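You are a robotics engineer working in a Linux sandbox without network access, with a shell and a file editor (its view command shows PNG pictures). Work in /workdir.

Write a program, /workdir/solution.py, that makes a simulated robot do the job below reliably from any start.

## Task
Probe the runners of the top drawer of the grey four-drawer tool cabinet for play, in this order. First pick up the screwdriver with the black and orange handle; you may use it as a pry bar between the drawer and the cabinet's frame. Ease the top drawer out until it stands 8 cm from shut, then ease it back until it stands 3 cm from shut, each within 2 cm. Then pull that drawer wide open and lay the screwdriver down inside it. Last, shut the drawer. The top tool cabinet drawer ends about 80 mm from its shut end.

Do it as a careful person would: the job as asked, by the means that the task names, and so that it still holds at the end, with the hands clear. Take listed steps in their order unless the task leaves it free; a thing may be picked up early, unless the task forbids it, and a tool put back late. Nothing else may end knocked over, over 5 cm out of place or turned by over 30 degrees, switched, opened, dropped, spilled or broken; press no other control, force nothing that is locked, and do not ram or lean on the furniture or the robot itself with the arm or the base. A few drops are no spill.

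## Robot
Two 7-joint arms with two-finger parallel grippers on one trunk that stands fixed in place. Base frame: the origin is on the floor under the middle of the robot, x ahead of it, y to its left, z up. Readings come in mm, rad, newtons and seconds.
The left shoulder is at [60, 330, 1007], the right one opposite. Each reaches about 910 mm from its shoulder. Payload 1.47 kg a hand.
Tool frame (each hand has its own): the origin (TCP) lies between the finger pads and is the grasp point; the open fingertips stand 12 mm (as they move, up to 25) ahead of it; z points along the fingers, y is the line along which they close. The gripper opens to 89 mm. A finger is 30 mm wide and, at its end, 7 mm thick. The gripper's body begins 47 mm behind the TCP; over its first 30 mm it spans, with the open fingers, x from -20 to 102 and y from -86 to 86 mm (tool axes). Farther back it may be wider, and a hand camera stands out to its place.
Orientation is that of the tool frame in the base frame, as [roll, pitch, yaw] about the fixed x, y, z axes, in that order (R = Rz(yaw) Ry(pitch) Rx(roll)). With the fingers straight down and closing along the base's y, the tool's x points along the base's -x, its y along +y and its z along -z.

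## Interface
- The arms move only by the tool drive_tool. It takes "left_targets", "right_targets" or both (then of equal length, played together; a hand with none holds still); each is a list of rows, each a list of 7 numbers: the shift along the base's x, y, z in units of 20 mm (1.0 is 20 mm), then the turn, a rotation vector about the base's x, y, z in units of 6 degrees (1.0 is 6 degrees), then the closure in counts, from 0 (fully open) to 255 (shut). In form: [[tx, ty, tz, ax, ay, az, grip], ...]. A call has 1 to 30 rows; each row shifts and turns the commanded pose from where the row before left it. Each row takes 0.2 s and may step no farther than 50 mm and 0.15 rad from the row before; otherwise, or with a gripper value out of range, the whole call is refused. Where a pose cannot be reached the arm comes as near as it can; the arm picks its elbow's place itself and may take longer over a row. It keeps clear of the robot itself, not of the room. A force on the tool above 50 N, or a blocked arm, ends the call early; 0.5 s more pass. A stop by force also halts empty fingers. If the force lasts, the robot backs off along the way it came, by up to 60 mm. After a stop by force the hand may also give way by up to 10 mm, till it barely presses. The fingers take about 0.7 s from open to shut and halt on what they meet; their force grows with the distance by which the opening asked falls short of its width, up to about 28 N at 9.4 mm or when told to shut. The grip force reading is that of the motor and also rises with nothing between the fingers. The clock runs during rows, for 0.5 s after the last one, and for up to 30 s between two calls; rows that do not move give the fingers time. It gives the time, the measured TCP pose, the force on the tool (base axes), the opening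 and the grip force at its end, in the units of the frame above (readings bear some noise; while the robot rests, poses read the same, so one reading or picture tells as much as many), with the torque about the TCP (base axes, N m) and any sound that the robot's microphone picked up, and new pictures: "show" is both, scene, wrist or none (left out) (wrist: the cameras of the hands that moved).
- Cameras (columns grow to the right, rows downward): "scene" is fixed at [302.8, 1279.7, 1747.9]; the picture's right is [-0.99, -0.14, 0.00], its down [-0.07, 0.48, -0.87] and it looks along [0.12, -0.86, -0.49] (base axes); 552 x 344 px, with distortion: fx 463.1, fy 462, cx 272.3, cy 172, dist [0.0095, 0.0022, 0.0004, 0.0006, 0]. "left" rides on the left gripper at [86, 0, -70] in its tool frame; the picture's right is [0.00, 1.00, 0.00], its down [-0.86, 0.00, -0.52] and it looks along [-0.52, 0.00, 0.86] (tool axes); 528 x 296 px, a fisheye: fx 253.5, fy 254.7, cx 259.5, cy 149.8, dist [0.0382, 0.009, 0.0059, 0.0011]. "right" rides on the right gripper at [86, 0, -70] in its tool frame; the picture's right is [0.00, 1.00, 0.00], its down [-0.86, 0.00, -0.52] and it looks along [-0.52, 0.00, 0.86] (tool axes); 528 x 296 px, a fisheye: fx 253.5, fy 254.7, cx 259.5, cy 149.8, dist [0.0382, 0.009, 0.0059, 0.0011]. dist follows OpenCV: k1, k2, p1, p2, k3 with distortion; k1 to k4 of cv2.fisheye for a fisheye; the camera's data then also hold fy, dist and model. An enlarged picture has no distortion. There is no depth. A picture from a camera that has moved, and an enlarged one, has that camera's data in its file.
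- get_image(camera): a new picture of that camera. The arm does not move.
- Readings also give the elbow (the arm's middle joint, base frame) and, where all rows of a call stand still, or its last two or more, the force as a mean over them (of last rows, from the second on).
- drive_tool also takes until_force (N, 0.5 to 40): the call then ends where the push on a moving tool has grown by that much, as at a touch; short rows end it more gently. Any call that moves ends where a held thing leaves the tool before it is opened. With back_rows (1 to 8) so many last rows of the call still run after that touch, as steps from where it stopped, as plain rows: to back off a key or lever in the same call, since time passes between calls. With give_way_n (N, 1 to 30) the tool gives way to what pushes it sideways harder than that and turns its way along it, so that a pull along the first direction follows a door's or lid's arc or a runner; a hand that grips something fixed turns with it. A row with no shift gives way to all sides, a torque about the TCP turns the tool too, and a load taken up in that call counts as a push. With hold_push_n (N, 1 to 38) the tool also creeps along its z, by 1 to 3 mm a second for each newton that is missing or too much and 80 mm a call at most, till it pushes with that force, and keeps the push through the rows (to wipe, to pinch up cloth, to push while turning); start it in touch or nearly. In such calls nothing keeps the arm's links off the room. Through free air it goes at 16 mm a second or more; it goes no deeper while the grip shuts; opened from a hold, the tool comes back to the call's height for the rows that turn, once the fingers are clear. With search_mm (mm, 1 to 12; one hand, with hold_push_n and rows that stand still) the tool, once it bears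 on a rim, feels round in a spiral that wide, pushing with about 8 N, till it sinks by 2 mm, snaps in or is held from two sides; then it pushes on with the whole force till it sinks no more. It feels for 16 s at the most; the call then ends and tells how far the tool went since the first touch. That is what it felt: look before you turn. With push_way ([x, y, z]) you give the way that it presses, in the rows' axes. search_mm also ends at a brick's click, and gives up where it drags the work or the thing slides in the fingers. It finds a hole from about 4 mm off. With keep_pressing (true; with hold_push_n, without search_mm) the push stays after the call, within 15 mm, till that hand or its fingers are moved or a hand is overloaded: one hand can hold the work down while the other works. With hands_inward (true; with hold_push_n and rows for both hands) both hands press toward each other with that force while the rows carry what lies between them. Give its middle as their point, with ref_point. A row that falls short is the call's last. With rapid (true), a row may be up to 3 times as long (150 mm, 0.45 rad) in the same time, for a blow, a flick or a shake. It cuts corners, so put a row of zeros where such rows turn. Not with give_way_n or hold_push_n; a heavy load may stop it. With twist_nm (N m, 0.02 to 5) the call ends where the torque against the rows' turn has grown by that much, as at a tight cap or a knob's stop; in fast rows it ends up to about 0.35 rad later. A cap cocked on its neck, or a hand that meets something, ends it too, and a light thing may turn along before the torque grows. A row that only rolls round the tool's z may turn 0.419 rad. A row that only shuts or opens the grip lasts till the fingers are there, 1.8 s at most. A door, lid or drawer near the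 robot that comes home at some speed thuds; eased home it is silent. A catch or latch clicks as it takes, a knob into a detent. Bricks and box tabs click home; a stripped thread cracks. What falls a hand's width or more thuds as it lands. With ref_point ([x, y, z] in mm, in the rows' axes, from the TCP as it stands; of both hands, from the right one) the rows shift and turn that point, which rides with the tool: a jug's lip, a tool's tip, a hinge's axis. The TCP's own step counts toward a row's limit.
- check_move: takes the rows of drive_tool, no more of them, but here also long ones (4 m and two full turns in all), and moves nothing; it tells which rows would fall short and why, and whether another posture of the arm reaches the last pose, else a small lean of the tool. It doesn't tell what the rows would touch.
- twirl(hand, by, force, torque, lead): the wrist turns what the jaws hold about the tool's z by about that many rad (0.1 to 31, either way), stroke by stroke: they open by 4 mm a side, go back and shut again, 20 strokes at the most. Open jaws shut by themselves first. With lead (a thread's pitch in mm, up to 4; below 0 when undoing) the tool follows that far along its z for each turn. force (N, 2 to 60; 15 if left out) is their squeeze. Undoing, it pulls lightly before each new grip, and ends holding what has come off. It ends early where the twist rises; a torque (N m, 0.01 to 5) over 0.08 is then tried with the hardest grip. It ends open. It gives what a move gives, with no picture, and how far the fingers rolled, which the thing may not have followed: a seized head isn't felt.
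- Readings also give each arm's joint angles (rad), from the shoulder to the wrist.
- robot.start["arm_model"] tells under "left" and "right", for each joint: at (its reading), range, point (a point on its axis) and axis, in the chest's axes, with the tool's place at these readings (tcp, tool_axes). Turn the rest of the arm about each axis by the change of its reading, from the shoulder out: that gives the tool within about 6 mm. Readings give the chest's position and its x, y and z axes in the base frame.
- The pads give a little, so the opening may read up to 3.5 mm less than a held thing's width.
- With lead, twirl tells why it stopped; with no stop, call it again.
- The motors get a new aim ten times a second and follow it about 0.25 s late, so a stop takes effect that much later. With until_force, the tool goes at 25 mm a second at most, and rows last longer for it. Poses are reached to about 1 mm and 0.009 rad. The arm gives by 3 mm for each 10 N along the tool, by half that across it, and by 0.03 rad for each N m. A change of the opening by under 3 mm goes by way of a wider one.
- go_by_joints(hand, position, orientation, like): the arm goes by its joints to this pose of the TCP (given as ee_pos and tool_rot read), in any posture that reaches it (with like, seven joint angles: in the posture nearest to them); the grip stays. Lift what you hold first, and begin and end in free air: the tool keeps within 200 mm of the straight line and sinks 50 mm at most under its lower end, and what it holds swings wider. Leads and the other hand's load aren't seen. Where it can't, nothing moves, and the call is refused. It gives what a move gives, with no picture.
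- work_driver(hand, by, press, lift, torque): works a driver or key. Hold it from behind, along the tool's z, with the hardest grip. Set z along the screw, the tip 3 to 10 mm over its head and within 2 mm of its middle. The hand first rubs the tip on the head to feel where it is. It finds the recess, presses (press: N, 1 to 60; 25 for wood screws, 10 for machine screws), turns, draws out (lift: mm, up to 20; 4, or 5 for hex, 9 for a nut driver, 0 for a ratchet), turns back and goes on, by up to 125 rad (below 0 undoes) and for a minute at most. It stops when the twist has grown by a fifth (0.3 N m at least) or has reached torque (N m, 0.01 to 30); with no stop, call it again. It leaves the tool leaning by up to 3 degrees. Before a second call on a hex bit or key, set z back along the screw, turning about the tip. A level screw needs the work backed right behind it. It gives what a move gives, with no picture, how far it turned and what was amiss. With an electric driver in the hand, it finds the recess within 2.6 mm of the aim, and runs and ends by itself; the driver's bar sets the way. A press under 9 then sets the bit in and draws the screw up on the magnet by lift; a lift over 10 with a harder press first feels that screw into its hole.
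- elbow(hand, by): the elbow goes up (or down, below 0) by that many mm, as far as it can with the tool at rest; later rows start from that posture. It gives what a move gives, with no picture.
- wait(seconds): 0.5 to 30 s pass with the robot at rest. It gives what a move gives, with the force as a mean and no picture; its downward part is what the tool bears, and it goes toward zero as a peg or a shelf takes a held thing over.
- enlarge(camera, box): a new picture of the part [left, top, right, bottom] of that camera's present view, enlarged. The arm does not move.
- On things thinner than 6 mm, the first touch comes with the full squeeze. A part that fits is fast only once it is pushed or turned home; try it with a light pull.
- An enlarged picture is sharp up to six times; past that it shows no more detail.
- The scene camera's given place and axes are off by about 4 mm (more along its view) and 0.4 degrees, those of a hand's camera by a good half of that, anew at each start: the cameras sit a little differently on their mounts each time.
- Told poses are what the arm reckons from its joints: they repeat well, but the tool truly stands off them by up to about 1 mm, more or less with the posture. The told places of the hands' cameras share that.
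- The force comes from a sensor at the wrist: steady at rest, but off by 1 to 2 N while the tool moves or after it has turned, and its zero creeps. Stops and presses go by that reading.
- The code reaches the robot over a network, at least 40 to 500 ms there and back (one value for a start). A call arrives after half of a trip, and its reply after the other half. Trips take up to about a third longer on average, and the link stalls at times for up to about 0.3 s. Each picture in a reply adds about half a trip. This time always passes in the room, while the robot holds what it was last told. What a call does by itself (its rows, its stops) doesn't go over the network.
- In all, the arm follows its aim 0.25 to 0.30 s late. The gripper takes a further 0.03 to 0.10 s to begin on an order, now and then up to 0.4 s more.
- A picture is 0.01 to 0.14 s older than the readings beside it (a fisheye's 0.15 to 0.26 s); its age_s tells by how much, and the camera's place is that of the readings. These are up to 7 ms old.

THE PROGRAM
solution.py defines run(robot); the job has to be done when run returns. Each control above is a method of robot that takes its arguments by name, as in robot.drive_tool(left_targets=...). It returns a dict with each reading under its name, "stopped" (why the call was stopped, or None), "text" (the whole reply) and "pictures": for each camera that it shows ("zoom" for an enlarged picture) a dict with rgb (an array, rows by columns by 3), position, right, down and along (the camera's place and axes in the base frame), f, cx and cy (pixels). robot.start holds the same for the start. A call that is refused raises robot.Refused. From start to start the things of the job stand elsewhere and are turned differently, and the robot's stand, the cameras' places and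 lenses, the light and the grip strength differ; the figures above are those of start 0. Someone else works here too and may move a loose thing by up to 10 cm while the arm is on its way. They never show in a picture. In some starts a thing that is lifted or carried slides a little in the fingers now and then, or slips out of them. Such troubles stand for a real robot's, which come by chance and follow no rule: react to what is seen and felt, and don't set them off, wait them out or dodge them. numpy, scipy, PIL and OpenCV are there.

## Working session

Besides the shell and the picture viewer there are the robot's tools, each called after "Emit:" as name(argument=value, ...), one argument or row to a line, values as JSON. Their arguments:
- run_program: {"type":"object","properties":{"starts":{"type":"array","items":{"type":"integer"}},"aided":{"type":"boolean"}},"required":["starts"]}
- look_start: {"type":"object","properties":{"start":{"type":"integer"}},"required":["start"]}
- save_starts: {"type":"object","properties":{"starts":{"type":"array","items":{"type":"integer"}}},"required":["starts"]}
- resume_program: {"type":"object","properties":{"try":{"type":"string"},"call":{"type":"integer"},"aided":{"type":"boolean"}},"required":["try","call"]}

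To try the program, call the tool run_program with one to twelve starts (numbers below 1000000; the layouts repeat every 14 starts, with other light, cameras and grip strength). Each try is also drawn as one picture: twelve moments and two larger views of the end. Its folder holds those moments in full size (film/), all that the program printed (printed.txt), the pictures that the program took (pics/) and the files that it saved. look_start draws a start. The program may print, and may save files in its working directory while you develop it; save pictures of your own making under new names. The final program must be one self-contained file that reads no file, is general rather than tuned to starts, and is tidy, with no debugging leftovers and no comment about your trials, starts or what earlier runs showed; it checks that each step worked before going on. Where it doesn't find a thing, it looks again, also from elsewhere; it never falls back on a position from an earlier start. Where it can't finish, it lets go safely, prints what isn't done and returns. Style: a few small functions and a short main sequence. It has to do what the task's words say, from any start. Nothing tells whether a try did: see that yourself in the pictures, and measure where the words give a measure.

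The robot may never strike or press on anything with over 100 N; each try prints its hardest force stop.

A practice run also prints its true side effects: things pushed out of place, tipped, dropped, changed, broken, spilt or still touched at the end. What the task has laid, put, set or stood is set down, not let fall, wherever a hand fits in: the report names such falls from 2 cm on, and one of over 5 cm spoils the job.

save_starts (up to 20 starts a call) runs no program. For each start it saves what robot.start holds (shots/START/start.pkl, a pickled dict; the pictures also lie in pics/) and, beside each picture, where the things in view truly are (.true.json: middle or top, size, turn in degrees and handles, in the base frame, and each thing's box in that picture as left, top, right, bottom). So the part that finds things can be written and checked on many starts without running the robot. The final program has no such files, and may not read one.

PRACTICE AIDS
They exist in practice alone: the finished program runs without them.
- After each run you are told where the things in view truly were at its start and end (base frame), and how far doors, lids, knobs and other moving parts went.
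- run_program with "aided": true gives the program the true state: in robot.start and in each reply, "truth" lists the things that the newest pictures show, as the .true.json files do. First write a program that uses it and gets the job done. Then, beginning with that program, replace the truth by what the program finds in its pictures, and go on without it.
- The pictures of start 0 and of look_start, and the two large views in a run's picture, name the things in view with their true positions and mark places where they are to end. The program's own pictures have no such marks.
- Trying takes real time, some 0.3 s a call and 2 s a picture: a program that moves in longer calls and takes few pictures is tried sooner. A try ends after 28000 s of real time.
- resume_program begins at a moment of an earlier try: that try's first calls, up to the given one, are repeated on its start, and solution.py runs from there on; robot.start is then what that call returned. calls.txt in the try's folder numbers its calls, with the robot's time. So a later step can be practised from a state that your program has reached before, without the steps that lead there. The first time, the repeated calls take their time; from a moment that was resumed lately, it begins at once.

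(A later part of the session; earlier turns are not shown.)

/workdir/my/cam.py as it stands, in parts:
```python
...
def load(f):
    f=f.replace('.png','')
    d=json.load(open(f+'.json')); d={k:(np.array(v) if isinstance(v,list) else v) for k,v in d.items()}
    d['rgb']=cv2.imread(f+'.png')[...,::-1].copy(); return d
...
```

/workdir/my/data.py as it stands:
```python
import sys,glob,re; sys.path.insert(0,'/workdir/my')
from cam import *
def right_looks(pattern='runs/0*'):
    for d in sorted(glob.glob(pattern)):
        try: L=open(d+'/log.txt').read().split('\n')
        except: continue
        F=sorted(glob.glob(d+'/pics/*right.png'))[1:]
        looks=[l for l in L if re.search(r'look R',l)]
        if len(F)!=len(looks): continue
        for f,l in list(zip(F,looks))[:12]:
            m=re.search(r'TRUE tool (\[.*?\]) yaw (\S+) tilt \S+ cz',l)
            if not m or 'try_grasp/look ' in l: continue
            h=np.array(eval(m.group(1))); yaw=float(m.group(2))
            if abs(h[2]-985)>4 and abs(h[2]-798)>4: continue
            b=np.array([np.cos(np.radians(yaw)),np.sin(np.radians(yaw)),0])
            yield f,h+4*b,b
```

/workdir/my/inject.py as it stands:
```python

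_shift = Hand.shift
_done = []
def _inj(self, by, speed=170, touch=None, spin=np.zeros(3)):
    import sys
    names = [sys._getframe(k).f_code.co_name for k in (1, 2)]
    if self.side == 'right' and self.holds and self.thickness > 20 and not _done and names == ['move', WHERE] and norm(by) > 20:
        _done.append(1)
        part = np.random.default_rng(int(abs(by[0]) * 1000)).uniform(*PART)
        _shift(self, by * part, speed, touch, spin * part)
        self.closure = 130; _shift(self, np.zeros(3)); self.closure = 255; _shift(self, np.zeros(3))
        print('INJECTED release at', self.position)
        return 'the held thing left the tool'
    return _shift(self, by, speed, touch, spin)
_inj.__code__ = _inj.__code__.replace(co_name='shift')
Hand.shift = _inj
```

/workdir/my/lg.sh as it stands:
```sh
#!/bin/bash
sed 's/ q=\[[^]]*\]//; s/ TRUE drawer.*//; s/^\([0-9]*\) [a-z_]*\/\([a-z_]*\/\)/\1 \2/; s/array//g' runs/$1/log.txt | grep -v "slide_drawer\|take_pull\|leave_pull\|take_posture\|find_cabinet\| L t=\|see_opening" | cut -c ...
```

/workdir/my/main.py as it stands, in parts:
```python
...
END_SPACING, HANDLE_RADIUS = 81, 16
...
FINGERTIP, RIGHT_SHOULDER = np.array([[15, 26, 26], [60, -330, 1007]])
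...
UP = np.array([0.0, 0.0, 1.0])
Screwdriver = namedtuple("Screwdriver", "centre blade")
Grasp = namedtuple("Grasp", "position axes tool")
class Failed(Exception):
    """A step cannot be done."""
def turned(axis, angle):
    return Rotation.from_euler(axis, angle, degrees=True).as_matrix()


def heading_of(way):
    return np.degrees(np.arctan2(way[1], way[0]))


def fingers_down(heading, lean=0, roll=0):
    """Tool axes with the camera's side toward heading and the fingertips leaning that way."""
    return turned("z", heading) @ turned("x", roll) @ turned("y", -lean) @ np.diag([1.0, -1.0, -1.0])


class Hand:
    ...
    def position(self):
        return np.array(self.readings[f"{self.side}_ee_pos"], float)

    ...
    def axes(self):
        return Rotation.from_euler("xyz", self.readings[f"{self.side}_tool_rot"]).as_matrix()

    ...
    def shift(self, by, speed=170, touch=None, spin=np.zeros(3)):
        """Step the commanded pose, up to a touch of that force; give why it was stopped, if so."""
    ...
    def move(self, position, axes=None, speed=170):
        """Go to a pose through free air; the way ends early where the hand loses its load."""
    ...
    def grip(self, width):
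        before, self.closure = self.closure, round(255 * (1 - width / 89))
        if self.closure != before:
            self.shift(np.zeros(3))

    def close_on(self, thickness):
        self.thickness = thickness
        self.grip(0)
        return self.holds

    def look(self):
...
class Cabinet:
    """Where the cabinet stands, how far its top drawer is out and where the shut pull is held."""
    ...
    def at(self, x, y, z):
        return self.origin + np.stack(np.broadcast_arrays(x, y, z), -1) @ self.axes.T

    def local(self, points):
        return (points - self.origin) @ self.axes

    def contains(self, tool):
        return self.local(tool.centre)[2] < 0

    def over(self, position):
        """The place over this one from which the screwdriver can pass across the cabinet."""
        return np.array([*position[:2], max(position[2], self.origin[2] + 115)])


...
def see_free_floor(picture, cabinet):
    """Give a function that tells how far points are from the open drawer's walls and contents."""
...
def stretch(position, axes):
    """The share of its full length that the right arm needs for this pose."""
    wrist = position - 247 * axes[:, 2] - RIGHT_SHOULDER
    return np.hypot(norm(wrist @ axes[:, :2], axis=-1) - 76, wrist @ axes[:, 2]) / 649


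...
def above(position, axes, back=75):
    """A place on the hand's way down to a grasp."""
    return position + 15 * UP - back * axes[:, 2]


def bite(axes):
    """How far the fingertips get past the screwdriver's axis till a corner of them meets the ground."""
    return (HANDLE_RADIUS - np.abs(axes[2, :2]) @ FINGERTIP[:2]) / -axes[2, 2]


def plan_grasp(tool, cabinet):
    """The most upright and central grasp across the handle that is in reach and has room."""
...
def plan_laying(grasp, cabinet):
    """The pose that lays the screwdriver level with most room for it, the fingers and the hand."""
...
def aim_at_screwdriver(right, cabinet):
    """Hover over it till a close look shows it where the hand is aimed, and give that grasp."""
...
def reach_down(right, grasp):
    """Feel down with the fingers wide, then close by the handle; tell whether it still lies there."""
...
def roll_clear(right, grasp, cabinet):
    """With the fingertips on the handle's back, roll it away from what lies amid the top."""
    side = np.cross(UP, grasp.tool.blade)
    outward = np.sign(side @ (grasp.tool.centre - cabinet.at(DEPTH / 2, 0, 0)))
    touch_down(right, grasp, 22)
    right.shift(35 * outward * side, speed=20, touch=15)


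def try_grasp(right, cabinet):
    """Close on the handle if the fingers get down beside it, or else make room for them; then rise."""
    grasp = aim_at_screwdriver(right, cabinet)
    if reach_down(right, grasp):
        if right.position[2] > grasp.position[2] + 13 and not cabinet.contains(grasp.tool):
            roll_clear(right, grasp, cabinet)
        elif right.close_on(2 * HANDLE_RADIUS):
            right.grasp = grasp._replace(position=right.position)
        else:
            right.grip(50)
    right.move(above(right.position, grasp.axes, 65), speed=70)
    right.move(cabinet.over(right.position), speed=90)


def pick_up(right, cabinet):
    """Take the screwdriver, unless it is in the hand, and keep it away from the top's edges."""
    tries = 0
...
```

```bash
cd /workdir && cat my/t12.py; cat runs/022_start154/calls.txt | grep get_image | tail -5; ls runs/022_start154/pics/*left.png
```

```text
from data import *; from main import *
np.set_printoptions(precision=0,suppress=True)
T=[]
for d in sorted(glob.glob(sys.argv[1])):
    L=open(d+'/log.txt').read()
    if 'plan_laying' not in L: continue
    lk=[l for l in L.split('\n') if 'look L' in l]; F=sorted(glob.glob(d+'/pics/*left.png'))[1:]
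    p=load([f for f,l in zip(F,lk) if 'lay_in' in l][0])
    m=re.search(r'see_cabinet \(array\((\[.*?\])\), (\S+),',L); cab=Cabinet(np.array(eval(m.group(1))),float(m.group(2)))
    cab.opening=352. if cab.origin[0]<500 else 359.
    cab.free_floor=see_free_floor(p,cab)
    m=re.findall(r'= see_screwdriver \(array\((\[.*?\])\), (\S+)\)',L[:L.index('plan_laying')])[-1]
    g=plan_grasp(Screwdriver(np.array(eval(m[0])),turned('z',float(m[1]))[:,0]),0,cab)
    if not g: continue
    pos,ax=plan_laying(g,cab); turn=ax@g.axes.T; c=pos-turn@(g.position-g.tool.centre); b=turn@g.tool.blade
    x=np.arange(60,-330,-2.);y=np.arange(300,-300,-2.); P=cab.at(x[:,None],y,FLOOR)
    im=(255*(np.dstack(colours(p,P)[::-1]).clip(0,255)/255)**.6).astype(np.uint8); mk=cab.free_floor(P)<1; im[mk^ndimage.binary_erosion(mk)]=(0,255,0)
    px=lambda q:(int((300-cab.local(q)[1])/2),int((60-cab.local(q)[0])/2))
    cv2.line(im,px(c-36*b),px(c+36*b),(0,128,255),16); cv2.line(im,px(c),px(c+150*b),(0,128,255),2); cv2.line(im,px(pos-50*ax[:,1]),px(pos+50*ax[:,1]),(255,0,255),2)
    e=Rotation.from_matrix(ax@np.diag([1,-1,-1])).as_euler('ZXY',degrees=True)
    cv2.putText(im,f"{d[5:]} l{-e[2]:.0f} w{wall_room(pos,ax,cab):.0f} f{finger_room(pos,ax,cab):.0f}",(2,12),0,.45,(0,255,255)); T.append(im)
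T=T[:30];T+=[T[0]*0]*(-len(T)%5)
cv2.imwrite('my/m.png',np.vstack([np.hstack(T[i:i+5]) for i in range(0,len(T),5)]))
52 98.3 s get_image
64 126.9 s get_image
65 127.2 s get_image
73 151.5 s get_image
87 192.1 s get_image
runs/022_start154/pics/000_left.png
runs/022_start154/pics/007_left.png
runs/022_start154/pics/010_left.png
runs/022_start154/pics/012_left.png
runs/022_start154/pics/053_left.png
runs/022_start154/pics/068_left.png
runs/022_start154/pics/083_left.png
runs/022_start154/pics/084_left.png
runs/022_start154/pics/113_left.png
```

```bash
cd /workdir && cat > my/t17.py <<'E'
from data import *; from main import *
np.set_printoptions(precision=0,suppress=True)
done=set(); rng=np.random.default_rng(0)
for d in sorted(glob.glob('runs/02[12]*')):
    k=int(d.split('start')[1])%14
    L=open(d+'/log.txt').read()
    if 'plan_laying' not in L or k in done: continue
    done.add(k)
    lk=[l for l in L.split('\n') if 'look L' in l]; F=sorted(glob.glob(d+'/pics/*left.png'))[1:]
    p=load([f for f,l in zip(F,lk) if 'lay_in' in l][0])
    m=re.search(r'see_cabinet \(array\((\[.*?\])\), (\S+),',L); cab=Cabinet(np.array(eval(m.group(1))),float(m.group(2)))
    cab.opening=352. if cab.origin[0]<500 else 359.
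    cab.free_floor=see_free_floor(p,cab)
    m=re.findall(r'= see_screwdriver \(array\((\[.*?\])\), (\S+)\)',L)[0]
    c0,h=np.array(eval(m[0])),float(m[1]); ng=nl=n=0; bad=[]; pl=[]
    g0=plan_grasp(Screwdriver(c0,turned('z',h)[:,0]),cab)
    for a in range(0,360,30):
      for r in (60,100):
        c=c0+r*turned('z',a)[:,0]; x,y,_=cab.local(c)
        if y<-325 or (y>-190 and x>110) or x<50: continue
        n+=1
        g=plan_grasp(Screwdriver(c,turned('z',h)[:,0]),cab)
        if not g: ng+=1; bad.append((a,r,'grasp')); continue
        pl.append(round((g.position-c)@g.tool.blade))
        try: plan_laying(g,cab)
        except Failed: nl+=1; bad.append((a,r,Rotation.from_matrix(g.axes@np.diag([1,-1,-1])).as_euler('ZXY',degrees=True)))
    print(k,cab.local(c0),h,'place0',round((g0.position-c0)@g0.tool.blade),n,ng,nl,bad,min(pl),max(pl))
E
cd /workdir && PYTHONPATH=my python my/t17.py
```

```text
Traceback (most recent call last):
  File "/workdir/my/t17.py", line 1, in <module>
    from data import *; from main import *
    ^^^^^^^^^^^^^^^^^^
  File "/workdir/my/data.py", line 2, in <module>
    from cam import *
  File "/workdir/my/cam.py", line 1, in <module>
    import json,cv2,numpy as np
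ModuleNotFoundError: No module named 'cv2'
```

```bash
cd /workdir && python my/t17.py
```

```text
0 [ 355. -265.   44.] -165.2 place0 10 18 1 0 [(30, 100, 'grasp')] 5 51
1 [ 234. -227.   44.] -34.6 place0 -5 15 0 0 [] -13 0
2 [ 255. -242.   44.] -4.6 place0 -5 15 0 0 [] -11 -1
3 [  73. -194.   44.] -98.9 place0 0 11 0 0 [] 0 5
4 [ 155. -262.   44.] 158.8 place0 2 19 0 0 [] 0 8
5 [ 226. -279.   44.] -12.7 place0 -3 15 0 0 [] -10 0
6 [ 115. -324.   44.] 69.8 place0 0 12 0 0 [] -2 0
8 [ 214. -323.   44.] 7.2 place0 -2 14 0 0 [] -6 0
9 [ 266. -317.   44.] 170.3 place0 3 14 0 0 [] 0 8
12 [ 191. -292.   44.] -113.4 place0 3 16 0 0 [] 0 13
13 [ 338. -298.   44.] 175.5 place0 8 14 0 0 [] 3 49
7 [  99. -329.   44.] 74.5 place0 0 7 0 0 [] -2 0
10 [ 262. -318.   44.] 4.1 place0 -3 14 0 0 [] -8 0
11 [  68. -259.   44.] -14.6 place0 0 11 0 0 [] -2 0
```

```bash
cd /workdir && cat > my/inject3.py <<'E'

_pick = pick_up
_did = []
def pick_up(right, cabinet):
    _pick(right, cabinet)
    if not _did:
        _did.append(1)
        rng = np.random.default_rng(int(abs(right.position[0]) * 1000 + abs(right.position[1]) * 10))
        turn = turned("z", -heading_of(right.axes[:, 0]))
        axes = turn @ right.axes
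        p = cabinet.at(rng.uniform(170, 300), -207, 115)
        while stretch(p + (0, 40, 40), axes) > 0.98: p[0] -= 5
        right.move(p, axes, speed=90)
        if right.holds:
            right.shift((right.grasp.position - right.position + 1) * UP, speed=20, touch=5)
        if right.holds:
            right.grip(42)
            right.shift(40 * UP, speed=40)
            right.grip(22)
            right.shift(-30 * UP, speed=10, touch=4)
            right.shift(np.array([0, 30., 0]), speed=15, touch=12)
            right.shift(30 * UP - 30 * axes[:, 2], speed=40)
        print('INJECTED at', cabinet.local(right.position))
        _pick(right, cabinet)
        raise Failed('test over')
E
cat my/main.py my/inject3.py my/debug.py > solution.py
```

```text
(no output)
```

Emit:
run_program(
  starts=[163,167,168,170,173,176],
  aided=true,
)

```text
start 163: the program ran to its end; ended at 121 s after 75 calls; force stops 0; side effects: screwdriver was dropped, not set down; cross screwdriver was let fall 7 cm into its place; picture: runs/026_start163/film.png
truly, at the start (base frame, mm): cross screwdriver middle [688.0, -205.0, 985.0], turned 172.0 degrees; top tool cabinet drawer middle [628.0, 100.0, 840.0], slid to 0.0 (shut 0.0, open 375.0); flat carton blank middle [730.0, 108.0, 997.0], turned -91.0 degrees; flat carton blank middle [733.0, 106.0, 991.0], turned -88.0 degrees; flat carton blank middle [730.0, 104.0, 985.0], turned -90.0 degrees; flat carton blank middle [733.0, 102.0, 979.0], turned -92.0 degrees; flat carton blank middle [730.0, 100.0, 973.0], turned -89.0 degrees
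truly, at the end (base frame, mm): cross screwdriver middle [595.0, -133.0, 986.0], turned -174.0 degrees; top tool cabinet drawer middle [628.0, 100.0, 840.0], slid to 0.0 (shut 0.0, open 375.0); flat carton blank middle [730.0, 104.0, 985.0], turned -90.0 degrees; flat carton blank middle [730.0, 111.0, 997.0], turned -91.0 degrees; flat carton blank middle [730.0, 100.0, 973.0], turned -89.0 degrees; flat carton blank middle [733.0, 102.0, 979.0], turned -92.0 degrees; flat carton blank middle [733.0, 109.0, 991.0], turned -88.0 degrees
truly, parts that move: top tool cabinet drawer slides from 0 (shut) to 375 (open) mm: 0 at the start, 0 to 0 on the way, 0 at the end; second tool cabinet drawer slides from 0 (shut) to 375 (open) mm: 0 at the start, 0 to 0 on the way, 0 at the end
INJECTED at [ 203.9 -176.9  140.5]
Stopped: test over. Not done: pick up the screwdriver; ease the drawer out to 8 cm; ease it back to 3 cm; pull it wide open; lay the screwdriver in it; shut it.

start 167: the program ran to its end; ended at 130 s after 74 calls; force stops 0; side effects: none; picture: runs/026_start167/film.png
truly, at the start (base frame, mm): cross screwdriver middle [756.0, -140.0, 985.0], turned 178.0 degrees; top tool cabinet drawer middle [628.0, 150.0, 840.0], slid to 0.0 (shut 0.0, open 375.0)
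truly, at the end (base frame, mm): cross screwdriver middle [602.0, -55.0, 985.0], turned -178.0 degrees; top tool cabinet drawer middle [628.0, 150.0, 840.0], slid to 0.0 (shut 0.0, open 375.0); flat carton blank middle [730.0, 159.0, 997.0], turned -91.0 degrees; flat carton blank middle [730.0, 154.0, 985.0], turned -90.0 degrees; flat carton blank middle [733.0, 157.0, 991.0], turned -88.0 degrees; flat carton blank middle [733.0, 152.0, 979.0], turned -92.0 degrees; flat carton blank middle [730.0, 150.0, 973.0], turned -89.0 degrees
truly, parts that move: top tool cabinet drawer slides from 0 (shut) to 375 (open) mm: 0 at the start, 0 to 0 on the way, 0 at the end; second tool cabinet drawer slides from 0 (shut) to 375 (open) mm: 0 at the start, 0 to 0 on the way, 0 at the end
INJECTED at [ 171.6 -176.3  138.3]
Stopped: test over. Not done: pick up the screwdriver; ease the drawer out to 8 cm; ease it back to 3 cm; pull it wide open; lay the screwdriver in it; shut it.

start 168: the program ran to its end; ended at 123 s after 74 calls; force stops 0; side effects: none; picture: runs/026_start168/film.png
truly, at the start (base frame, mm): cross screwdriver middle [773.0, -82.0, 985.0], turned -164.0 degrees; top tool cabinet drawer middle [628.0, 200.0, 840.0], slid to 0.0 (shut 0.0, open 375.0)
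truly, at the end (base frame, mm): cross screwdriver middle [591.0, -5.0, 985.0], turned -175.0 degrees; top tool cabinet drawer middle [628.0, 200.0, 840.0], slid to 0.0 (shut 0.0, open 375.0); flat carton blank middle [730.0, 210.0, 997.0], turned -91.0 degrees; flat carton blank middle [730.0, 205.0, 985.0], turned -90.0 degrees; flat carton blank middle [733.0, 208.0, 991.0], turned -88.0 degrees; flat carton blank middle [733.0, 202.0, 979.0], turned -92.0 degrees; flat carton blank middle [730.0, 200.0, 973.0], turned -89.0 degrees
truly, parts that move: top tool cabinet drawer slides from 0 (shut) to 375 (open) mm: 0 at the start, 0 to 0 on the way, 0 at the end; second tool cabinet drawer slides from 0 (shut) to 375 (open) mm: 0 at the start, 0 to 0 on the way, 0 at the end
INJECTED at [ 161.7 -175.9  139.2]
Stopped: test over. Not done: pick up the screwdriver; ease the drawer out to 8 cm; ease it back to 3 cm; pull it wide open; lay the screwdriver in it; shut it.

start 170: the program ran to its end; ended at 84 s after 56 calls; force stops 0; side effects: none; picture: runs/026_start170/film.png
truly, at the start (base frame, mm): cross screwdriver middle [788.0, -91.0, 985.0], turned -4.0 degrees; top tool cabinet drawer middle [628.0, 150.0, 840.0], slid to 0.0 (shut 0.0, open 375.0)
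truly, at the end (base frame, mm): cross screwdriver middle [709.0, -66.0, 985.0], turned -24.0 degrees; top tool cabinet drawer middle [628.0, 150.0, 840.0], slid to 0.0 (shut 0.0, open 375.0); flat carton blank middle [730.0, 156.0, 985.0], turned -90.0 degrees; flat carton blank middle [732.0, 167.0, 997.0], turned -91.0 degrees; flat carton blank middle [733.0, 154.0, 979.0], turned -92.0 degrees; flat carton blank middle [730.0, 152.0, 973.0], turned -89.0 degrees; flat carton blank middle [735.0, 164.0, 991.0], turned -88.0 degrees
truly, parts that move: top tool cabinet drawer slides from 0 (shut) to 375 (open) mm: 0 at the start, 0 to 0 on the way, 0 at the end; second tool cabinet drawer slides from 0 (shut) to 375 (open) mm: 0 at the start, 0 to 0 on the way, 0 at the end
INJECTED at [ 190.4 -177.5  146.3]
Stopped: test over. Not done: pick up the screwdriver; ease the drawer out to 8 cm; ease it back to 3 cm; pull it wide open; lay the screwdriver in it; shut it.

start 173: the program ran to its end; ended at 91 s after 55 calls; force stops 0; side effects: none; picture: runs/026_start173/film.png
truly, at the start (base frame, mm): cross screwdriver middle [753.0, -88.0, 985.0], turned -13.0 degrees; top tool cabinet drawer middle [628.0, 200.0, 840.0], slid to 0.0 (shut 0.0, open 375.0)
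truly, at the end (base frame, mm): cross screwdriver middle [664.0, -20.0, 985.0], turned -37.0 degrees; top tool cabinet drawer middle [628.0, 200.0, 840.0], slid to 0.0 (shut 0.0, open 375.0); flat carton blank middle [730.0, 205.0, 985.0], turned -90.0 degrees; flat carton blank middle [733.0, 209.0, 991.0], turned -89.0 degrees; flat carton blank middle [733.0, 203.0, 979.0], turned -92.0 degrees; flat carton blank middle [732.0, 216.0, 997.0], turned -92.0 degrees; flat carton blank middle [730.0, 200.0, 973.0], turned -89.0 degrees
truly, parts that move: top tool cabinet drawer slides from 0 (shut) to 375 (open) mm: 0 at the start, 0 to 0 on the way, 0 at the end; second tool cabinet drawer slides from 0 (shut) to 375 (open) mm: 0 at the start, 0 to 0 on the way, 0 at the end
INJECTED at [ 164.  -177.   139.3]
Stopped: test over. Not done: pick up the screwdriver; ease the drawer out to 8 cm; ease it back to 3 cm; pull it wide open; lay the screwdriver in it; shut it.

start 176: the program ran to its end; ended at 136 s after 75 calls; force stops 0; side effects: none; picture: runs/026_start176/film.png
truly, at the start (base frame, mm): cross screwdriver middle [745.0, -170.0, 985.0], turned 6.0 degrees; top tool cabinet drawer middle [628.0, 150.0, 840.0], slid to 0.0 (shut 0.0, open 375.0)
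truly, at the end (base frame, mm): cross screwdriver middle [675.0, -96.0, 985.0], turned -25.0 degrees; top tool cabinet drawer middle [628.0, 150.0, 840.0], slid to 0.0 (shut 0.0, open 375.0); flat carton blank middle [730.0, 154.0, 985.0], turned -90.0 degrees; flat carton blank middle [730.0, 160.0, 997.0], turned -91.0 degrees; flat carton blank middle [733.0, 156.0, 991.0], turned -88.0 degrees; flat carton blank middle [730.0, 150.0, 973.0], turned -89.0 degrees; flat carton blank middle [733.0, 152.0, 979.0], turned -92.0 degrees
truly, parts that move: top tool cabinet drawer slides from 0 (shut) to 375 (open) mm: 0 at the start, 0 to 0 on the way, 0 at the end; second tool cabinet drawer slides from 0 (shut) to 375 (open) mm: 0 at the start, 0 to 0 on the way, 0 at the end
INJECTED at [ 160.5 -177.6  145.8]
Stopped: test over. Not done: pick up the screwdriver; ease the drawer out to 8 cm; ease it back to 3 cm; pull it wide open; lay the screwdriver in it; shut it.
```

```bash
cd /workdir && for s in 163 167 168 176; do echo == $s; my/lg.sh 026_start$s | grep "roll_clear\|close_on\|reach_down/look\|let_go\|touch_down R" | cut -c1-150 | tail -15; done
```

```text
== 163
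27 close_on/grip R t=42.1 p=[736.3, -211.3, 999.6] F=[-0.2, -0.1, 0.3] w=88.8/33.6
44 reach_down/look R TRUE tool [697.0, -85.0, 987.0] yaw -177.0 tilt 65 cz 985.0
46 reach_down/touch_down R t=75.8 p=[685.9, -86.1, 1024.2] F=[0.0, -0.7, 1.5] w=88.8/60.4 STOP touch
49 reach_down/touch_down R t=80.6 p=[685.8, -86.3, 1016.3] F=[0.1, -0.2, 1.1] w=88.8/40.4 STOP touch
51 reach_down/look R TRUE tool [697.0, -85.0, 987.0] yaw -177.0 tilt 65 cz 985.0
53 roll_clear/touch_down R t=85.2 p=[685.5, -86.5, 1018.1] F=[0.1, -0.2, 0.4] w=88.8/26.4 STOP touch
54 try_grasp/roll_clear R t=87.7 p=[689.5, -121.2, 1018.2] F=[0.0, 0.4, 0.1] w=88.8/26.4
62 reach_down/look R TRUE tool [651.0, -163.0, 987.0] yaw -174.0 tilt 43 cz 986.0
64 reach_down/touch_down R t=104.2 p=[645.1, -163.0, 991.6] F=[-0.3, -0.1, 0.9] w=88.8/59.5 STOP touch
67 reach_down/touch_down R t=107.7 p=[644.6, -163.1, 994.6] F=[-0.1, -0.3, 0.6] w=88.8/39.6 STOP touch
69 reach_down/look R TRUE tool [651.0, -163.0, 987.0] yaw -174.0 tilt 43 cz 986.0
70 close_on/grip R t=110.3 p=[644.4, -163.0, 996.8] F=[0.2, 0.0, 0.2] w=88.8/33.6
73 let_go R t=117.7 p=[645.0, -127.0, 996.6] F=[-0.2, 0.2, 0.1] w=88.8/33.6 STOP touch
74 let_go/grip R t=118.8 p=[645.0, -127.0, 996.6] F=[0.1, 0.1, 0.1] w=88.8/49.6
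75 let_go R t=120.9 p=[645.3, -126.8, 1095.7] F=[0.0, -0.1, -0.1] w=88.8/49.6
== 167
27 close_on/grip R t=46.1 p=[800.9, -141.4, 999.9] F=[-0.3, 0.1, 0.1] w=88.8/33.6
44 reach_down/look R TRUE tool [668.0, -34.0, 987.0] yaw -177.0 tilt 65 cz 985.0
46 reach_down/touch_down R t=83.8 p=[657.3, -33.2, 1021.8] F=[-0.8, -0.5, 2.2] w=88.8/59.6 STOP touch
49 reach_down/touch_down R t=88.2 p=[657.3, -34.7, 1019.7] F=[0.4, -0.3, 0.6] w=88.8/39.6 STOP touch
51 reach_down/look R TRUE tool [668.0, -34.0, 987.0] yaw -177.0 tilt 65 cz 985.0
53 roll_clear/touch_down R t=93.0 p=[657.2, -34.8, 1021.2] F=[-0.4, -0.3, 0.8] w=88.8/21.6 STOP touch
54 try_grasp/roll_clear R t=95.7 p=[660.1, -68.3, 1023.7] F=[-1.1, 0.7, 2.8] w=88.8/21.6
62 reach_down/look R TRUE tool [669.0, -52.0, 985.0] yaw -178.0 tilt 0 cz 985.0
64 reach_down/touch_down R t=112.4 p=[659.7, -51.9, 1006.7] F=[0.0, -0.2, 0.7] w=88.8/59.6 STOP touch
67 reach_down/touch_down R t=117.7 p=[659.9, -51.4, 996.0] F=[0.1, 0.4, 0.9] w=88.8/39.6 STOP touch
69 reach_down/look R TRUE tool [669.0, -52.0, 985.0] yaw -178.0 tilt 0 cz 985.0
70 close_on/grip R t=120.9 p=[659.7, -52.0, 998.2] F=[-0.2, -0.1, 0.2] w=88.8/33.6
72 let_go R t=127.4 p=[648.7, -52.1, 998.1] F=[-0.3, 0.0, 0.3] w=88.8/33.6 STOP touch
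73 let_go/grip R t=128.7 p=[648.6, -52.2, 998.2] F=[-0.2, -0.2, 0.3] w=88.8/49.6
74 let_go R t=130.3 p=[648.2, -52.6, 1097.9] F=[-0.2, -0.1, 0.9] w=88.8/49.6
== 168
27 close_on/grip R t=44.2 p=[815.8, -67.6, 1000.6] F=[0.0, -0.7, 0.3] w=88.9/33.6
44 reach_down/look R TRUE tool [663.0, 15.0, 987.0] yaw -177.0 tilt 65 cz 985.0
46 reach_down/touch_down R t=79.3 p=[650.5, 16.8, 1023.4] F=[-0.3, -0.8, 1.8] w=88.9/60.5 STOP touch
49 reach_down/touch_down R t=83.5 p=[650.3, 15.5, 1021.0] F=[0.0, -0.6, 1.2] w=88.9/40.2 STOP touch
51 reach_down/look R TRUE tool [663.0, 15.0, 987.0] yaw -177.0 tilt 65 cz 985.0
53 roll_clear/touch_down R t=88.0 p=[650.1, 15.8, 1023.4] F=[0.3, -1.0, 1.0] w=88.9/21.7 STOP touch
54 try_grasp/roll_clear R t=90.6 p=[653.3, -19.1, 1024.8] F=[-2.0, -0.3, 3.3] w=88.9/21.7
62 reach_down/look R TRUE tool [665.0, -3.0, 985.0] yaw -178.0 tilt 0 cz 985.0
64 reach_down/touch_down R t=106.0 p=[655.9, -0.0, 1007.6] F=[0.0, -0.6, 1.1] w=88.9/59.5 STOP touch
67 reach_down/touch_down R t=110.9 p=[655.7, 0.0, 997.4] F=[-0.1, -0.2, 1.2] w=88.9/40.2 STOP touch
69 reach_down/look R TRUE tool [665.0, -3.0, 985.0] yaw -178.0 tilt 0 cz 985.0
70 close_on/grip R t=113.9 p=[656.0, 0.2, 999.3] F=[0.5, -0.1, 0.0] w=88.9/33.9
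72 let_go R t=120.3 p=[638.8, -0.4, 999.3] F=[0.3, 0.2, 0.4] w=88.9/33.9 STOP touch
73 let_go/grip R t=121.7 p=[638.8, -0.5, 999.2] F=[-0.1, -0.2, -0.3] w=88.9/50.0
74 let_go R t=123.2 p=[638.8, -0.5, 1099.5] F=[0.0, 0.2, -0.2] w=88.9/50.0
== 176
27 close_on/grip R t=46.5 p=[687.9, -179.0, 998.5] F=[-0.1, -0.1, 0.3] w=88.7/33.6
44 reach_down/look R TRUE tool [647.0, -43.0, 985.0] yaw -26.0 tilt 1 cz 985.0
46 reach_down/touch_down R t=84.1 p=[643.6, -42.9, 1021.0] F=[0.0, -0.2, -0.1] w=88.7/59.7 STOP touch
49 reach_down/touch_down R t=89.8 p=[643.6, -43.2, 1010.1] F=[0.3, -0.4, 0.6] w=88.7/39.7 STOP touch
51 reach_down/look R TRUE tool [647.0, -43.0, 985.0] yaw -26.0 tilt 1 cz 985.0
53 roll_clear/touch_down R t=94.9 p=[643.5, -43.1, 1011.8] F=[0.0, 0.3, 0.8] w=88.7/32.5 STOP touch
54 try_grasp/roll_clear R t=97.6 p=[627.2, -75.6, 1011.7] F=[0.0, 0.3, 0.3] w=88.7/32.5
63 reach_down/look R TRUE tool [629.0, -73.0, 985.0] yaw -26.0 tilt 0 cz 985.0
65 reach_down/touch_down R t=118.4 p=[627.3, -75.7, 992.4] F=[0.1, -0.4, 0.7] w=88.7/59.7 STOP touch
68 reach_down/touch_down R t=122.4 p=[627.0, -75.8, 995.3] F=[-0.4, -0.3, 0.6] w=88.7/40.3 STOP touch
70 reach_down/look R TRUE tool [629.0, -73.0, 985.0] yaw -26.0 tilt 0 cz 985.0
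71 close_on/grip R t=125.9 p=[627.2, -75.5, 997.4] F=[-0.1, 0.5, 0.2] w=88.7/33.6
73 let_go R t=132.6 p=[622.5, -73.5, 997.5] F=[-0.1, -0.1, -0.1] w=88.7/33.6 STOP touch
74 let_go/grip R t=133.9 p=[622.5, -73.5, 997.5] F=[-0.4, -0.2, 0.1] w=88.7/50.5
75 let_go R t=135.5 p=[622.4, -73.7, 1097.2] F=[-0.3, 0.2, 0.1] w=88.7/50.5
```

```bash
cd /workdir && for s in 163 176; do echo == $s; my/lg.sh 026_start$s | grep -A40 "roll_clear R" | grep -v "plan_grasp\|see_in" | cut -c1-190 | head -12; done; my/lg.sh 026_start163 | tail -6; python - <<'E'
import glob,re
for f in sorted(glob.glob('/workdir/runs/0[12]*/log.txt')):
    L=open(f).read()
    if L.count('plan_laying')>1:
        T=L[L.index('plan_laying'):]
        print(f.split('/')[-2], re.findall(r'close_on/grip R t=\S+ p=(\[.*?\])',T)[:2], re.findall(r'set_down/grip R t=\S+ p=(\[.*?\])',T))
E
```

```text
== 163
54 try_grasp/roll_clear R t=87.7 p=[689.5, -121.2, 1018.2] F=[0.0, 0.4, 0.1] w=88.8/26.4
55 try_grasp/move R t=89.6 p=[672.4, -123.4, 1095.6] F=[0.0, 0.4, -1.0] w=88.8/26.4
56 find_screwdriver/grip R t=90.9 p=[672.9, -123.3, 1096.3] F=[0.0, 0.0, 0.2] w=88.8/88.8
57 look_for_screwdriver/look R TRUE tool [651.0, -163.0, 987.0] yaw -174.0 tilt 43 cz 986.0
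   = see_screwdriver (([ 644.5, -164.1,  985. ]), -177.5)
58 aim_at_screwdriver/move R t=93.0 p=[644.1, -163.5, 1086.0] F=[-0.5, -0.5, 0.8] w=88.8/88.8
59 look_for_screwdriver/look R TRUE tool [651.0, -163.0, 987.0] yaw -174.0 tilt 43 cz 986.0
   = see_screwdriver (([ 644.1, -163.7,  985. ]), -176.5)
60 reach_down/grip R t=95.0 p=[644.3, -163.5, 1085.0] F=[0.0, 0.0, 0.0] w=88.8/59.5
61 try_grasp/reach_down R t=97.7 p=[644.3, -164.6, 1040.4] F=[0.0, 0.2, 0.2] w=88.8/59.5
62 reach_down/look R TRUE tool [651.0, -163.0, 987.0] yaw -174.0 tilt 43 cz 986.0
63 try_grasp/reach_down R t=101.0 p=[644.2, -163.5, 1009.4] F=[-0.1, -0.1, -0.1] w=88.8/59.5
== 176
54 try_grasp/roll_clear R t=97.6 p=[627.2, -75.6, 1011.7] F=[0.0, 0.3, 0.3] w=88.7/32.5
55 try_grasp/move R t=99.7 p=[619.2, -71.5, 1079.1] F=[-0.1, -0.7, -0.6] w=88.7/21.5 STOP stopped in row 6 (right hand): the held thing left the tool; the commanded pose is now the measured 
56 try_grasp/move R t=101.0 p=[616.4, -70.3, 1091.5] F=[0.1, 0.3, -0.3] w=88.7/21.5
57 find_screwdriver/grip R t=102.5 p=[616.5, -70.5, 1091.4] F=[0.2, 0.3, -0.4] w=88.7/88.4
58 look_for_screwdriver/look R TRUE tool [629.0, -73.0, 985.0] yaw -26.0 tilt 0 cz 985.0
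   = see_screwdriver (([629.4, -77.4, 981. ]), -26.4)
59 aim_at_screwdriver/move R t=105.5 p=[622.3, -73.9, 1083.4] F=[0.2, 0.2, -0.3] w=88.7/88.4
60 look_for_screwdriver/look R TRUE tool [629.0, -73.0, 985.0] yaw -26.0 tilt 0 cz 985.0
   = see_screwdriver (([628.2, -76.5, 981. ]), -26.3)
61 reach_down/grip R t=108.9 p=[622.3, -73.8, 1082.1] F=[0.1, 0.3, -0.1] w=88.7/59.7
62 try_grasp/reach_down R t=111.8 p=[625.2, -75.2, 1037.0] F=[0.2, -0.5, 0.3] w=88.7/59.7
63 reach_down/look R TRUE tool [629.0, -73.0, 985.0] yaw -26.0 tilt 0 cz 985.0
70 close_on/grip R t=110.3 p=[644.4, -163.0, 996.8] F=[0.2, 0.0, 0.2] w=88.8/33.6
71 try_grasp/move R t=112.2 p=[644.7, -163.3, 1075.5] F=[0.3, -0.1, -0.7] w=88.8/33.6
72 pick_up/move R t=113.3 p=[644.8, -127.6, 1075.8] F=[0.0, -0.1, -0.7] w=88.8/33.6
73 let_go R t=117.7 p=[645.0, -127.0, 996.6] F=[-0.2, 0.2, 0.1] w=88.8/33.6 STOP touch
74 let_go/grip R t=118.8 p=[645.0, -127.0, 996.6] F=[0.1, 0.1, 0.1] w=88.8/49.6
75 let_go R t=120.9 p=[645.3, -126.8, 1095.7] F=[0.0, -0.1, -0.1] w=88.8/49.6
011_start13 [] []
019_start107 ['[345.4, -3.2, 809.0]'] ['[348.3, -53.4, 808.5]']
019_start118 ['[389.0, 0.5, 817.1]'] ['[305.0, -75.0, 820.2]']
019_start124 ['[368.4, 59.1, 816.9]', '[371.8, 61.3, 816.0]'] ['[382.8, -57.4, 815.8]']
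019_start126 ['[372.3, 99.2, 814.7]'] []
020_start133 [] []
020_start134 ['[286.8, -3.6, 808.7]'] ['[322.5, -4.3, 808.7]']
022_start160 ['[321.0, 3.6, 809.7]'] ['[322.1, -60.5, 810.8]']
```

```bash
cd /workdir && python - <<'E'
s=open('my/main.py').read()
def between(a,b): return s[s.index(a):s.index(b)]
s=s.replace(between('def try_grasp(','def pick_up('),'''def try_grasp(right, cabinet):
    """Close on the handle if the fingers get down beside it, or else make room for them; then rise."""
    grasp = aim_at_screwdriver(right, cabinet)
    if reach_down(right, grasp):
        if right.position[2] < grasp.position[2] + 13 or cabinet.contains(grasp.tool):
            right.close_on(2 * HANDLE_RADIUS)
            right.grasp = grasp._replace(position=right.position)
        else:
            roll_clear(right, grasp, cabinet)
    if not right.holds:
        right.grip(60)
    right.move(above(right.position, grasp.axes, 65), speed=70)
    right.move(cabinet.over(right.position), speed=90)


''')
s=s.replace('''        self.grip(0)
        return self.holds
''','''        self.grip(0)
''')
open('my/main.py','w').write(s)
E
cat > my/inject4.py <<'E'

_pick = pick_up
_did = []
def pick_up(right, cabinet):
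    if not _did:
        _did.append(1)
        global plan_grasp
        real = plan_grasp
        def forced(tool, cabinet):
            axes = fingers_down(heading_of(-tool.blade), 45)
            return Grasp(tool.centre + 36 * tool.blade + (bite(axes) - FINGERTIP[2]) * axes[:, 2], axes, tool)
        plan_grasp = forced
        try_grasp(right, cabinet)
        plan_grasp = real
        if right.holds:
            rng = np.random.default_rng(int(abs(right.position[0]) * 1000 + abs(right.position[1]) * 10))
            p = right.grasp.position + (rng.uniform(55, 98), rng.uniform(-20, 15), 0)
            right.move(above(p, right.axes, 40), speed=60)
            if right.holds:
                right.move(p + 8 * UP, speed=40)
            if right.holds:
                right.shift(-15 * UP, speed=10, touch=4)
                right.grip(55)
                right.move(above(right.position, right.axes, 120), speed=70)
            print('INJECTED at', p - right.grasp.position)
    _pick(right, cabinet)
E
cat my/main.py my/inject4.py my/debug.py > solution.py
```

```text
(no output)
```

Emit:
run_program(
  starts=[154,168,182,153,167,181],
  aided=true,
)

```text
start 154: the program ran to its end; ended at 227 s after 109 calls; force stops 0; side effects: none; picture: runs/027_start154/film.png
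truly, at the start (base frame, mm): cross screwdriver middle [773.0, -82.0, 985.0], turned -164.0 degrees; top tool cabinet drawer middle [628.0, 200.0, 840.0], slid to 0.0 (shut 0.0, open 375.0)
truly, at the end (base frame, mm): top tool cabinet drawer middle [628.0, 200.0, 840.0], slid to -0.0 (shut 0.0, open 375.0)
truly, parts that move: top tool cabinet drawer slides from 0 (shut) to 375 (open) mm: 0 at the start, 0 to 350.6 on the way, -0 at the end; second tool cabinet drawer slides from 0 (shut) to 375 (open) mm: 0 at the start, 0 to 0 on the way, 0 at the end; third tool cabinet drawer slides from 0 (shut) to 375 (open) mm: 0 at the start, 0 to 0 on the way, 0 at the end
INJECTED at [67.7 -7.1  0. ]
The drawer stands 78 mm from shut (seen: 78 mm).
The drawer stands 31 mm from shut (seen: 32 mm).
The drawer stands 351 mm from shut (seen: 347 mm).
The screwdriver lies in the drawer.
The drawer stands 0 mm from shut (seen: 0 mm).

start 168: the program ran to its end; ended at 205 s after 96 calls; force stops 0; side effects: none; picture: runs/027_start168/film.png
truly, at the start (base frame, mm): cross screwdriver middle [773.0, -82.0, 985.0], turned -164.0 degrees; top tool cabinet drawer middle [628.0, 200.0, 840.0], slid to 0.0 (shut 0.0, open 375.0)
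truly, at the end (base frame, mm): top tool cabinet drawer middle [628.0, 200.0, 840.0], slid to 0.0 (shut 0.0, open 375.0)
truly, parts that move: top tool cabinet drawer slides from 0 (shut) to 375 (open) mm: 0 at the start, 0 to 350.3 on the way, 0 at the end; second tool cabinet drawer slides from 0 (shut) to 375 (open) mm: 0 at the start, 0 to 0 on the way, 0 at the end; third tool cabinet drawer slides from 0 (shut) to 375 (open) mm: 0 at the start, 0 to 0 on the way, 0 at the end
The drawer stands 79 mm from shut (seen: 80 mm).
The drawer stands 32 mm from shut (seen: 31 mm).
The drawer stands 349 mm from shut (seen: 350 mm).
The screwdriver lies in the drawer.
The drawer stands 0 mm from shut (seen: 0 mm).

start 182: the program ran to its end; ended at 224 s after 108 calls; force stops 0; side effects: none; picture: runs/027_start182/film.png
truly, at the start (base frame, mm): cross screwdriver middle [773.0, -82.0, 985.0], turned -164.0 degrees; top tool cabinet drawer middle [628.0, 200.0, 840.0], slid to 0.0 (shut 0.0, open 375.0)
truly, at the end (base frame, mm): top tool cabinet drawer middle [628.0, 200.0, 840.0], slid to -0.0 (shut 0.0, open 375.0)
truly, parts that move: top tool cabinet drawer slides from 0 (shut) to 375 (open) mm: 0 at the start, 0 to 352.7 on the way, -0 at the end; second tool cabinet drawer slides from 0 (shut) to 375 (open) mm: 0 at the start, 0 to 0 on the way, 0 at the end; third tool cabinet drawer slides from 0 (shut) to 375 (open) mm: 0 at the start, 0 to 0 on the way, 0 at the end
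INJECTED at [91.8  7.1  0. ]
The drawer stands 79 mm from shut (seen: 77 mm).
The drawer stands 32 mm from shut (seen: 29 mm).
The drawer stands 352 mm from shut (seen: 353 mm).
The screwdriver lies in the drawer.
The drawer stands 0 mm from shut (seen: 0 mm).

start 153: the program ran to its end; ended at 207 s after 109 calls; force stops 0; side effects: none; picture: runs/027_start153/film.png
truly, at the start (base frame, mm): cross screwdriver middle [756.0, -140.0, 985.0], turned 178.0 degrees; top tool cabinet drawer middle [628.0, 150.0, 840.0], slid to 0.0 (shut 0.0, open 375.0)
truly, at the end (base frame, mm): top tool cabinet drawer middle [628.0, 150.0, 840.0], slid to 0.0 (shut 0.0, open 375.0)
truly, parts that move: top tool cabinet drawer slides from 0 (shut) to 375 (open) mm: 0 at the start, 0 to 353.1 on the way, 0 at the end; second tool cabinet drawer slides from 0 (shut) to 375 (open) mm: 0 at the start, 0 to 0 on the way, 0 at the end; third tool cabinet drawer slides from 0 (shut) to 375 (open) mm: 0 at the start, 0 to 0 on the way, 0 at the end
INJECTED at [60.6  1.4  0. ]
The drawer stands 80 mm from shut (seen: 79 mm).
The drawer stands 32 mm from shut (seen: 32 mm).
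The drawer stands 352 mm from shut (seen: 354 mm).
The screwdriver lies in the drawer.
The drawer stands 0 mm from shut (seen: 0 mm).

start 167: the program ran to its end; ended at 237 s after 108 calls; force stops 0; side effects: none; picture: runs/027_start167/film.png
truly, at the start (base frame, mm): cross screwdriver middle [756.0, -140.0, 985.0], turned 178.0 degrees; top tool cabinet drawer middle [628.0, 150.0, 840.0], slid to 0.0 (shut 0.0, open 375.0)
truly, at the end (base frame, mm): top tool cabinet drawer middle [628.0, 150.0, 840.0], slid to -0.0 (shut 0.0, open 375.0)
truly, parts that move: top tool cabinet drawer slides from 0 (shut) to 375 (open) mm: 0 at the start, 0 to 348.8 on the way, -0 at the end; second tool cabinet drawer slides from 0 (shut) to 375 (open) mm: 0 at the start, 0 to 0 on the way, 0 at the end; third tool cabinet drawer slides from 0 (shut) to 375 (open) mm: 0 at the start, 0 to 0 on the way, 0 at the end
INJECTED at [ 84.9 -15.2   0. ]
The drawer stands 78 mm from shut (seen: 76 mm).
The drawer stands 32 mm from shut (seen: 31 mm).
The drawer stands 350 mm from shut (seen: 346 mm).
The screwdriver lies in the drawer.
The drawer stands 0 mm from shut (seen: 0 mm).

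start 181: the program ran to its end; ended at 261 s after 109 calls; force stops 0; side effects: none; picture: runs/027_start181/film.png
truly, at the start (base frame, mm): cross screwdriver middle [756.0, -140.0, 985.0], turned 178.0 degrees; top tool cabinet drawer middle [628.0, 150.0, 840.0], slid to 0.0 (shut 0.0, open 375.0)
truly, at the end (base frame, mm): top tool cabinet drawer middle [628.0, 150.0, 840.0], slid to -0.0 (shut 0.0, open 375.0)
truly, parts that move: top tool cabinet drawer slides from 0 (shut) to 375 (open) mm: 0 at the start, 0 to 351.4 on the way, -0 at the end; second tool cabinet drawer slides from 0 (shut) to 375 (open) mm: 0 at the start, 0 to 0 on the way, 0 at the end; third tool cabinet drawer slides from 0 (shut) to 375 (open) mm: 0 at the start, 0 to 0 on the way, 0 at the end
INJECTED at [74.8 -3.9  0. ]
The drawer stands 79 mm from shut (seen: 76 mm).
The drawer stands 31 mm from shut (seen: 27 mm).
The drawer stands 351 mm from shut (seen: 352 mm).
The screwdriver lies in the drawer.
The drawer stands 0 mm from shut (seen: 0 mm).
```

```bash
cd /workdir && for s in 182 167 181; do echo == $s; my/lg.sh 027_start$s | grep "plan_\|close_on\|set_down\|reach\b\|out of reach" | cut -c1-170 | tail -7; my/lg.sh 027_start$s | grep TRUE | tail -1; done
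```

```text
== 182
   = plan_grasp (([873. , -67.7, 996. ]), ([ 15.4,   0. , -45. ]))
47 close_on/grip R t=75.5 p=[870.9, -68.1, 998.4] F=[-0.2, -1.6, 2.2] w=88.8/27.2
   = plan_laying (([397.7, 369.3, 810.4]), ([ 50.,   0., -45.]))
89 set_down/move R t=173.9 p=[398.1, 368.6, 856.3] F=[0.4, -0.2, -1.0] w=68.0/27.2
90 lay_in_drawer/set_down R t=179.0 p=[398.3, 368.7, 812.3] F=[0.3, -0.2, 0.4] w=68.0/27.2 STOP touch
91 set_down/grip R t=180.3 p=[398.2, 368.8, 812.3] F=[0.0, -0.3, 0.1] w=68.0/51.2
   = set_down True
94 look_for_screwdriver/look R TRUE tool [430.0, 408.0, 798.0] yaw -130.0 tilt 0 cz 799.0
== 167
   = plan_grasp (([ 883.5, -156.6, 1002. ]), ([ -3.2,   0. , -45. ]))
47 close_on/grip R t=81.2 p=[881.9, -157.1, 999.2] F=[0.1, 0.0, -0.1] w=88.8/33.6
   = plan_laying (([414.2, 354.8, 811.2]), ([ 40.,   0., -45.]))
89 set_down/move R t=183.9 p=[414.2, 355.1, 855.8] F=[-0.2, -0.4, -0.6] w=68.0/33.6
90 lay_in_drawer/set_down R t=189.1 p=[414.6, 355.0, 812.4] F=[0.4, 0.2, 0.0] w=68.0/33.6 STOP touch
91 set_down/grip R t=190.3 p=[414.5, 355.0, 812.2] F=[0.1, -0.1, 0.0] w=68.0/50.8
   = set_down True
94 look_for_screwdriver/look R TRUE tool [427.0, 365.0, 798.0] yaw -140.0 tilt 0 cz 799.0
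== 181
   = plan_grasp (([ 878.5, -144.7,  995. ]), ([ -2.8,   0. , -45. ]))
48 close_on/grip R t=94.0 p=[874.8, -144.9, 999.4] F=[0.0, -0.1, 0.0] w=89.0/33.6
   = plan_laying (([416.2, 359.5, 811.4]), ([ 40.,   0., -45.]))
90 set_down/move R t=204.7 p=[415.9, 359.3, 857.4] F=[0.1, 0.0, -0.6] w=68.5/33.6
91 lay_in_drawer/set_down R t=210.0 p=[415.8, 359.9, 812.7] F=[-0.1, 0.4, 0.1] w=68.5/33.3 STOP touch
92 set_down/grip R t=211.6 p=[416.1, 358.9, 812.8] F=[0.2, 0.0, 0.3] w=68.5/50.6
   = set_down True
95 look_for_screwdriver/look R TRUE tool [425.0, 367.0, 798.0] yaw -140.0 tilt 0 cz 799.0
```

View /workdir/runs/027_start182/film.png

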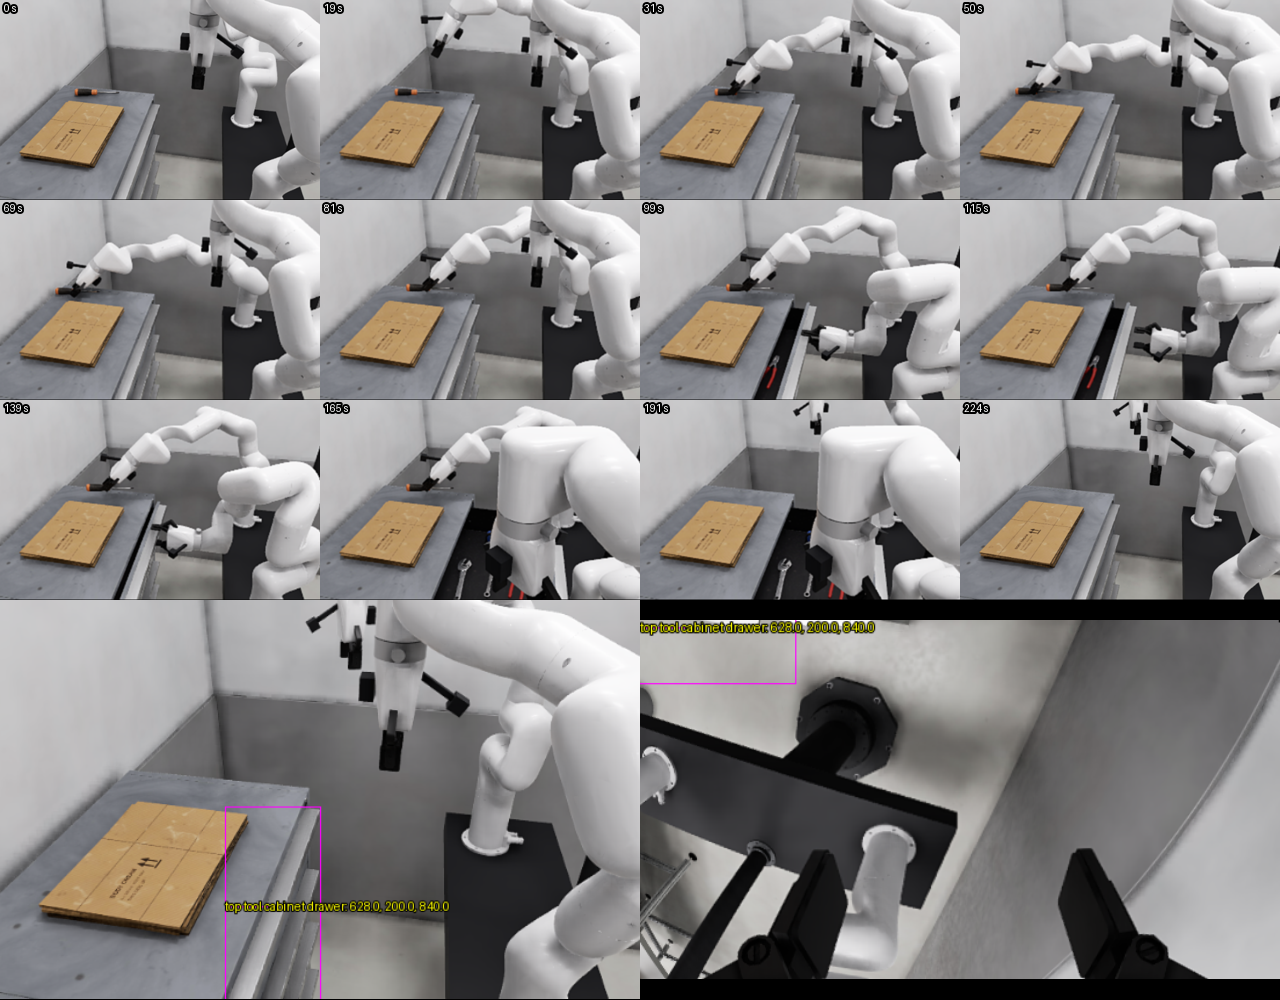

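```bash
cd /workdir && cp my/main.py my/main_v8.py && (cat my/main.py; echo "WHERE, PART = 'set_down', (0.0, 0.7)"; cat my/inject.py my/debug.py) > solution.py
```

```text
(no output)
```

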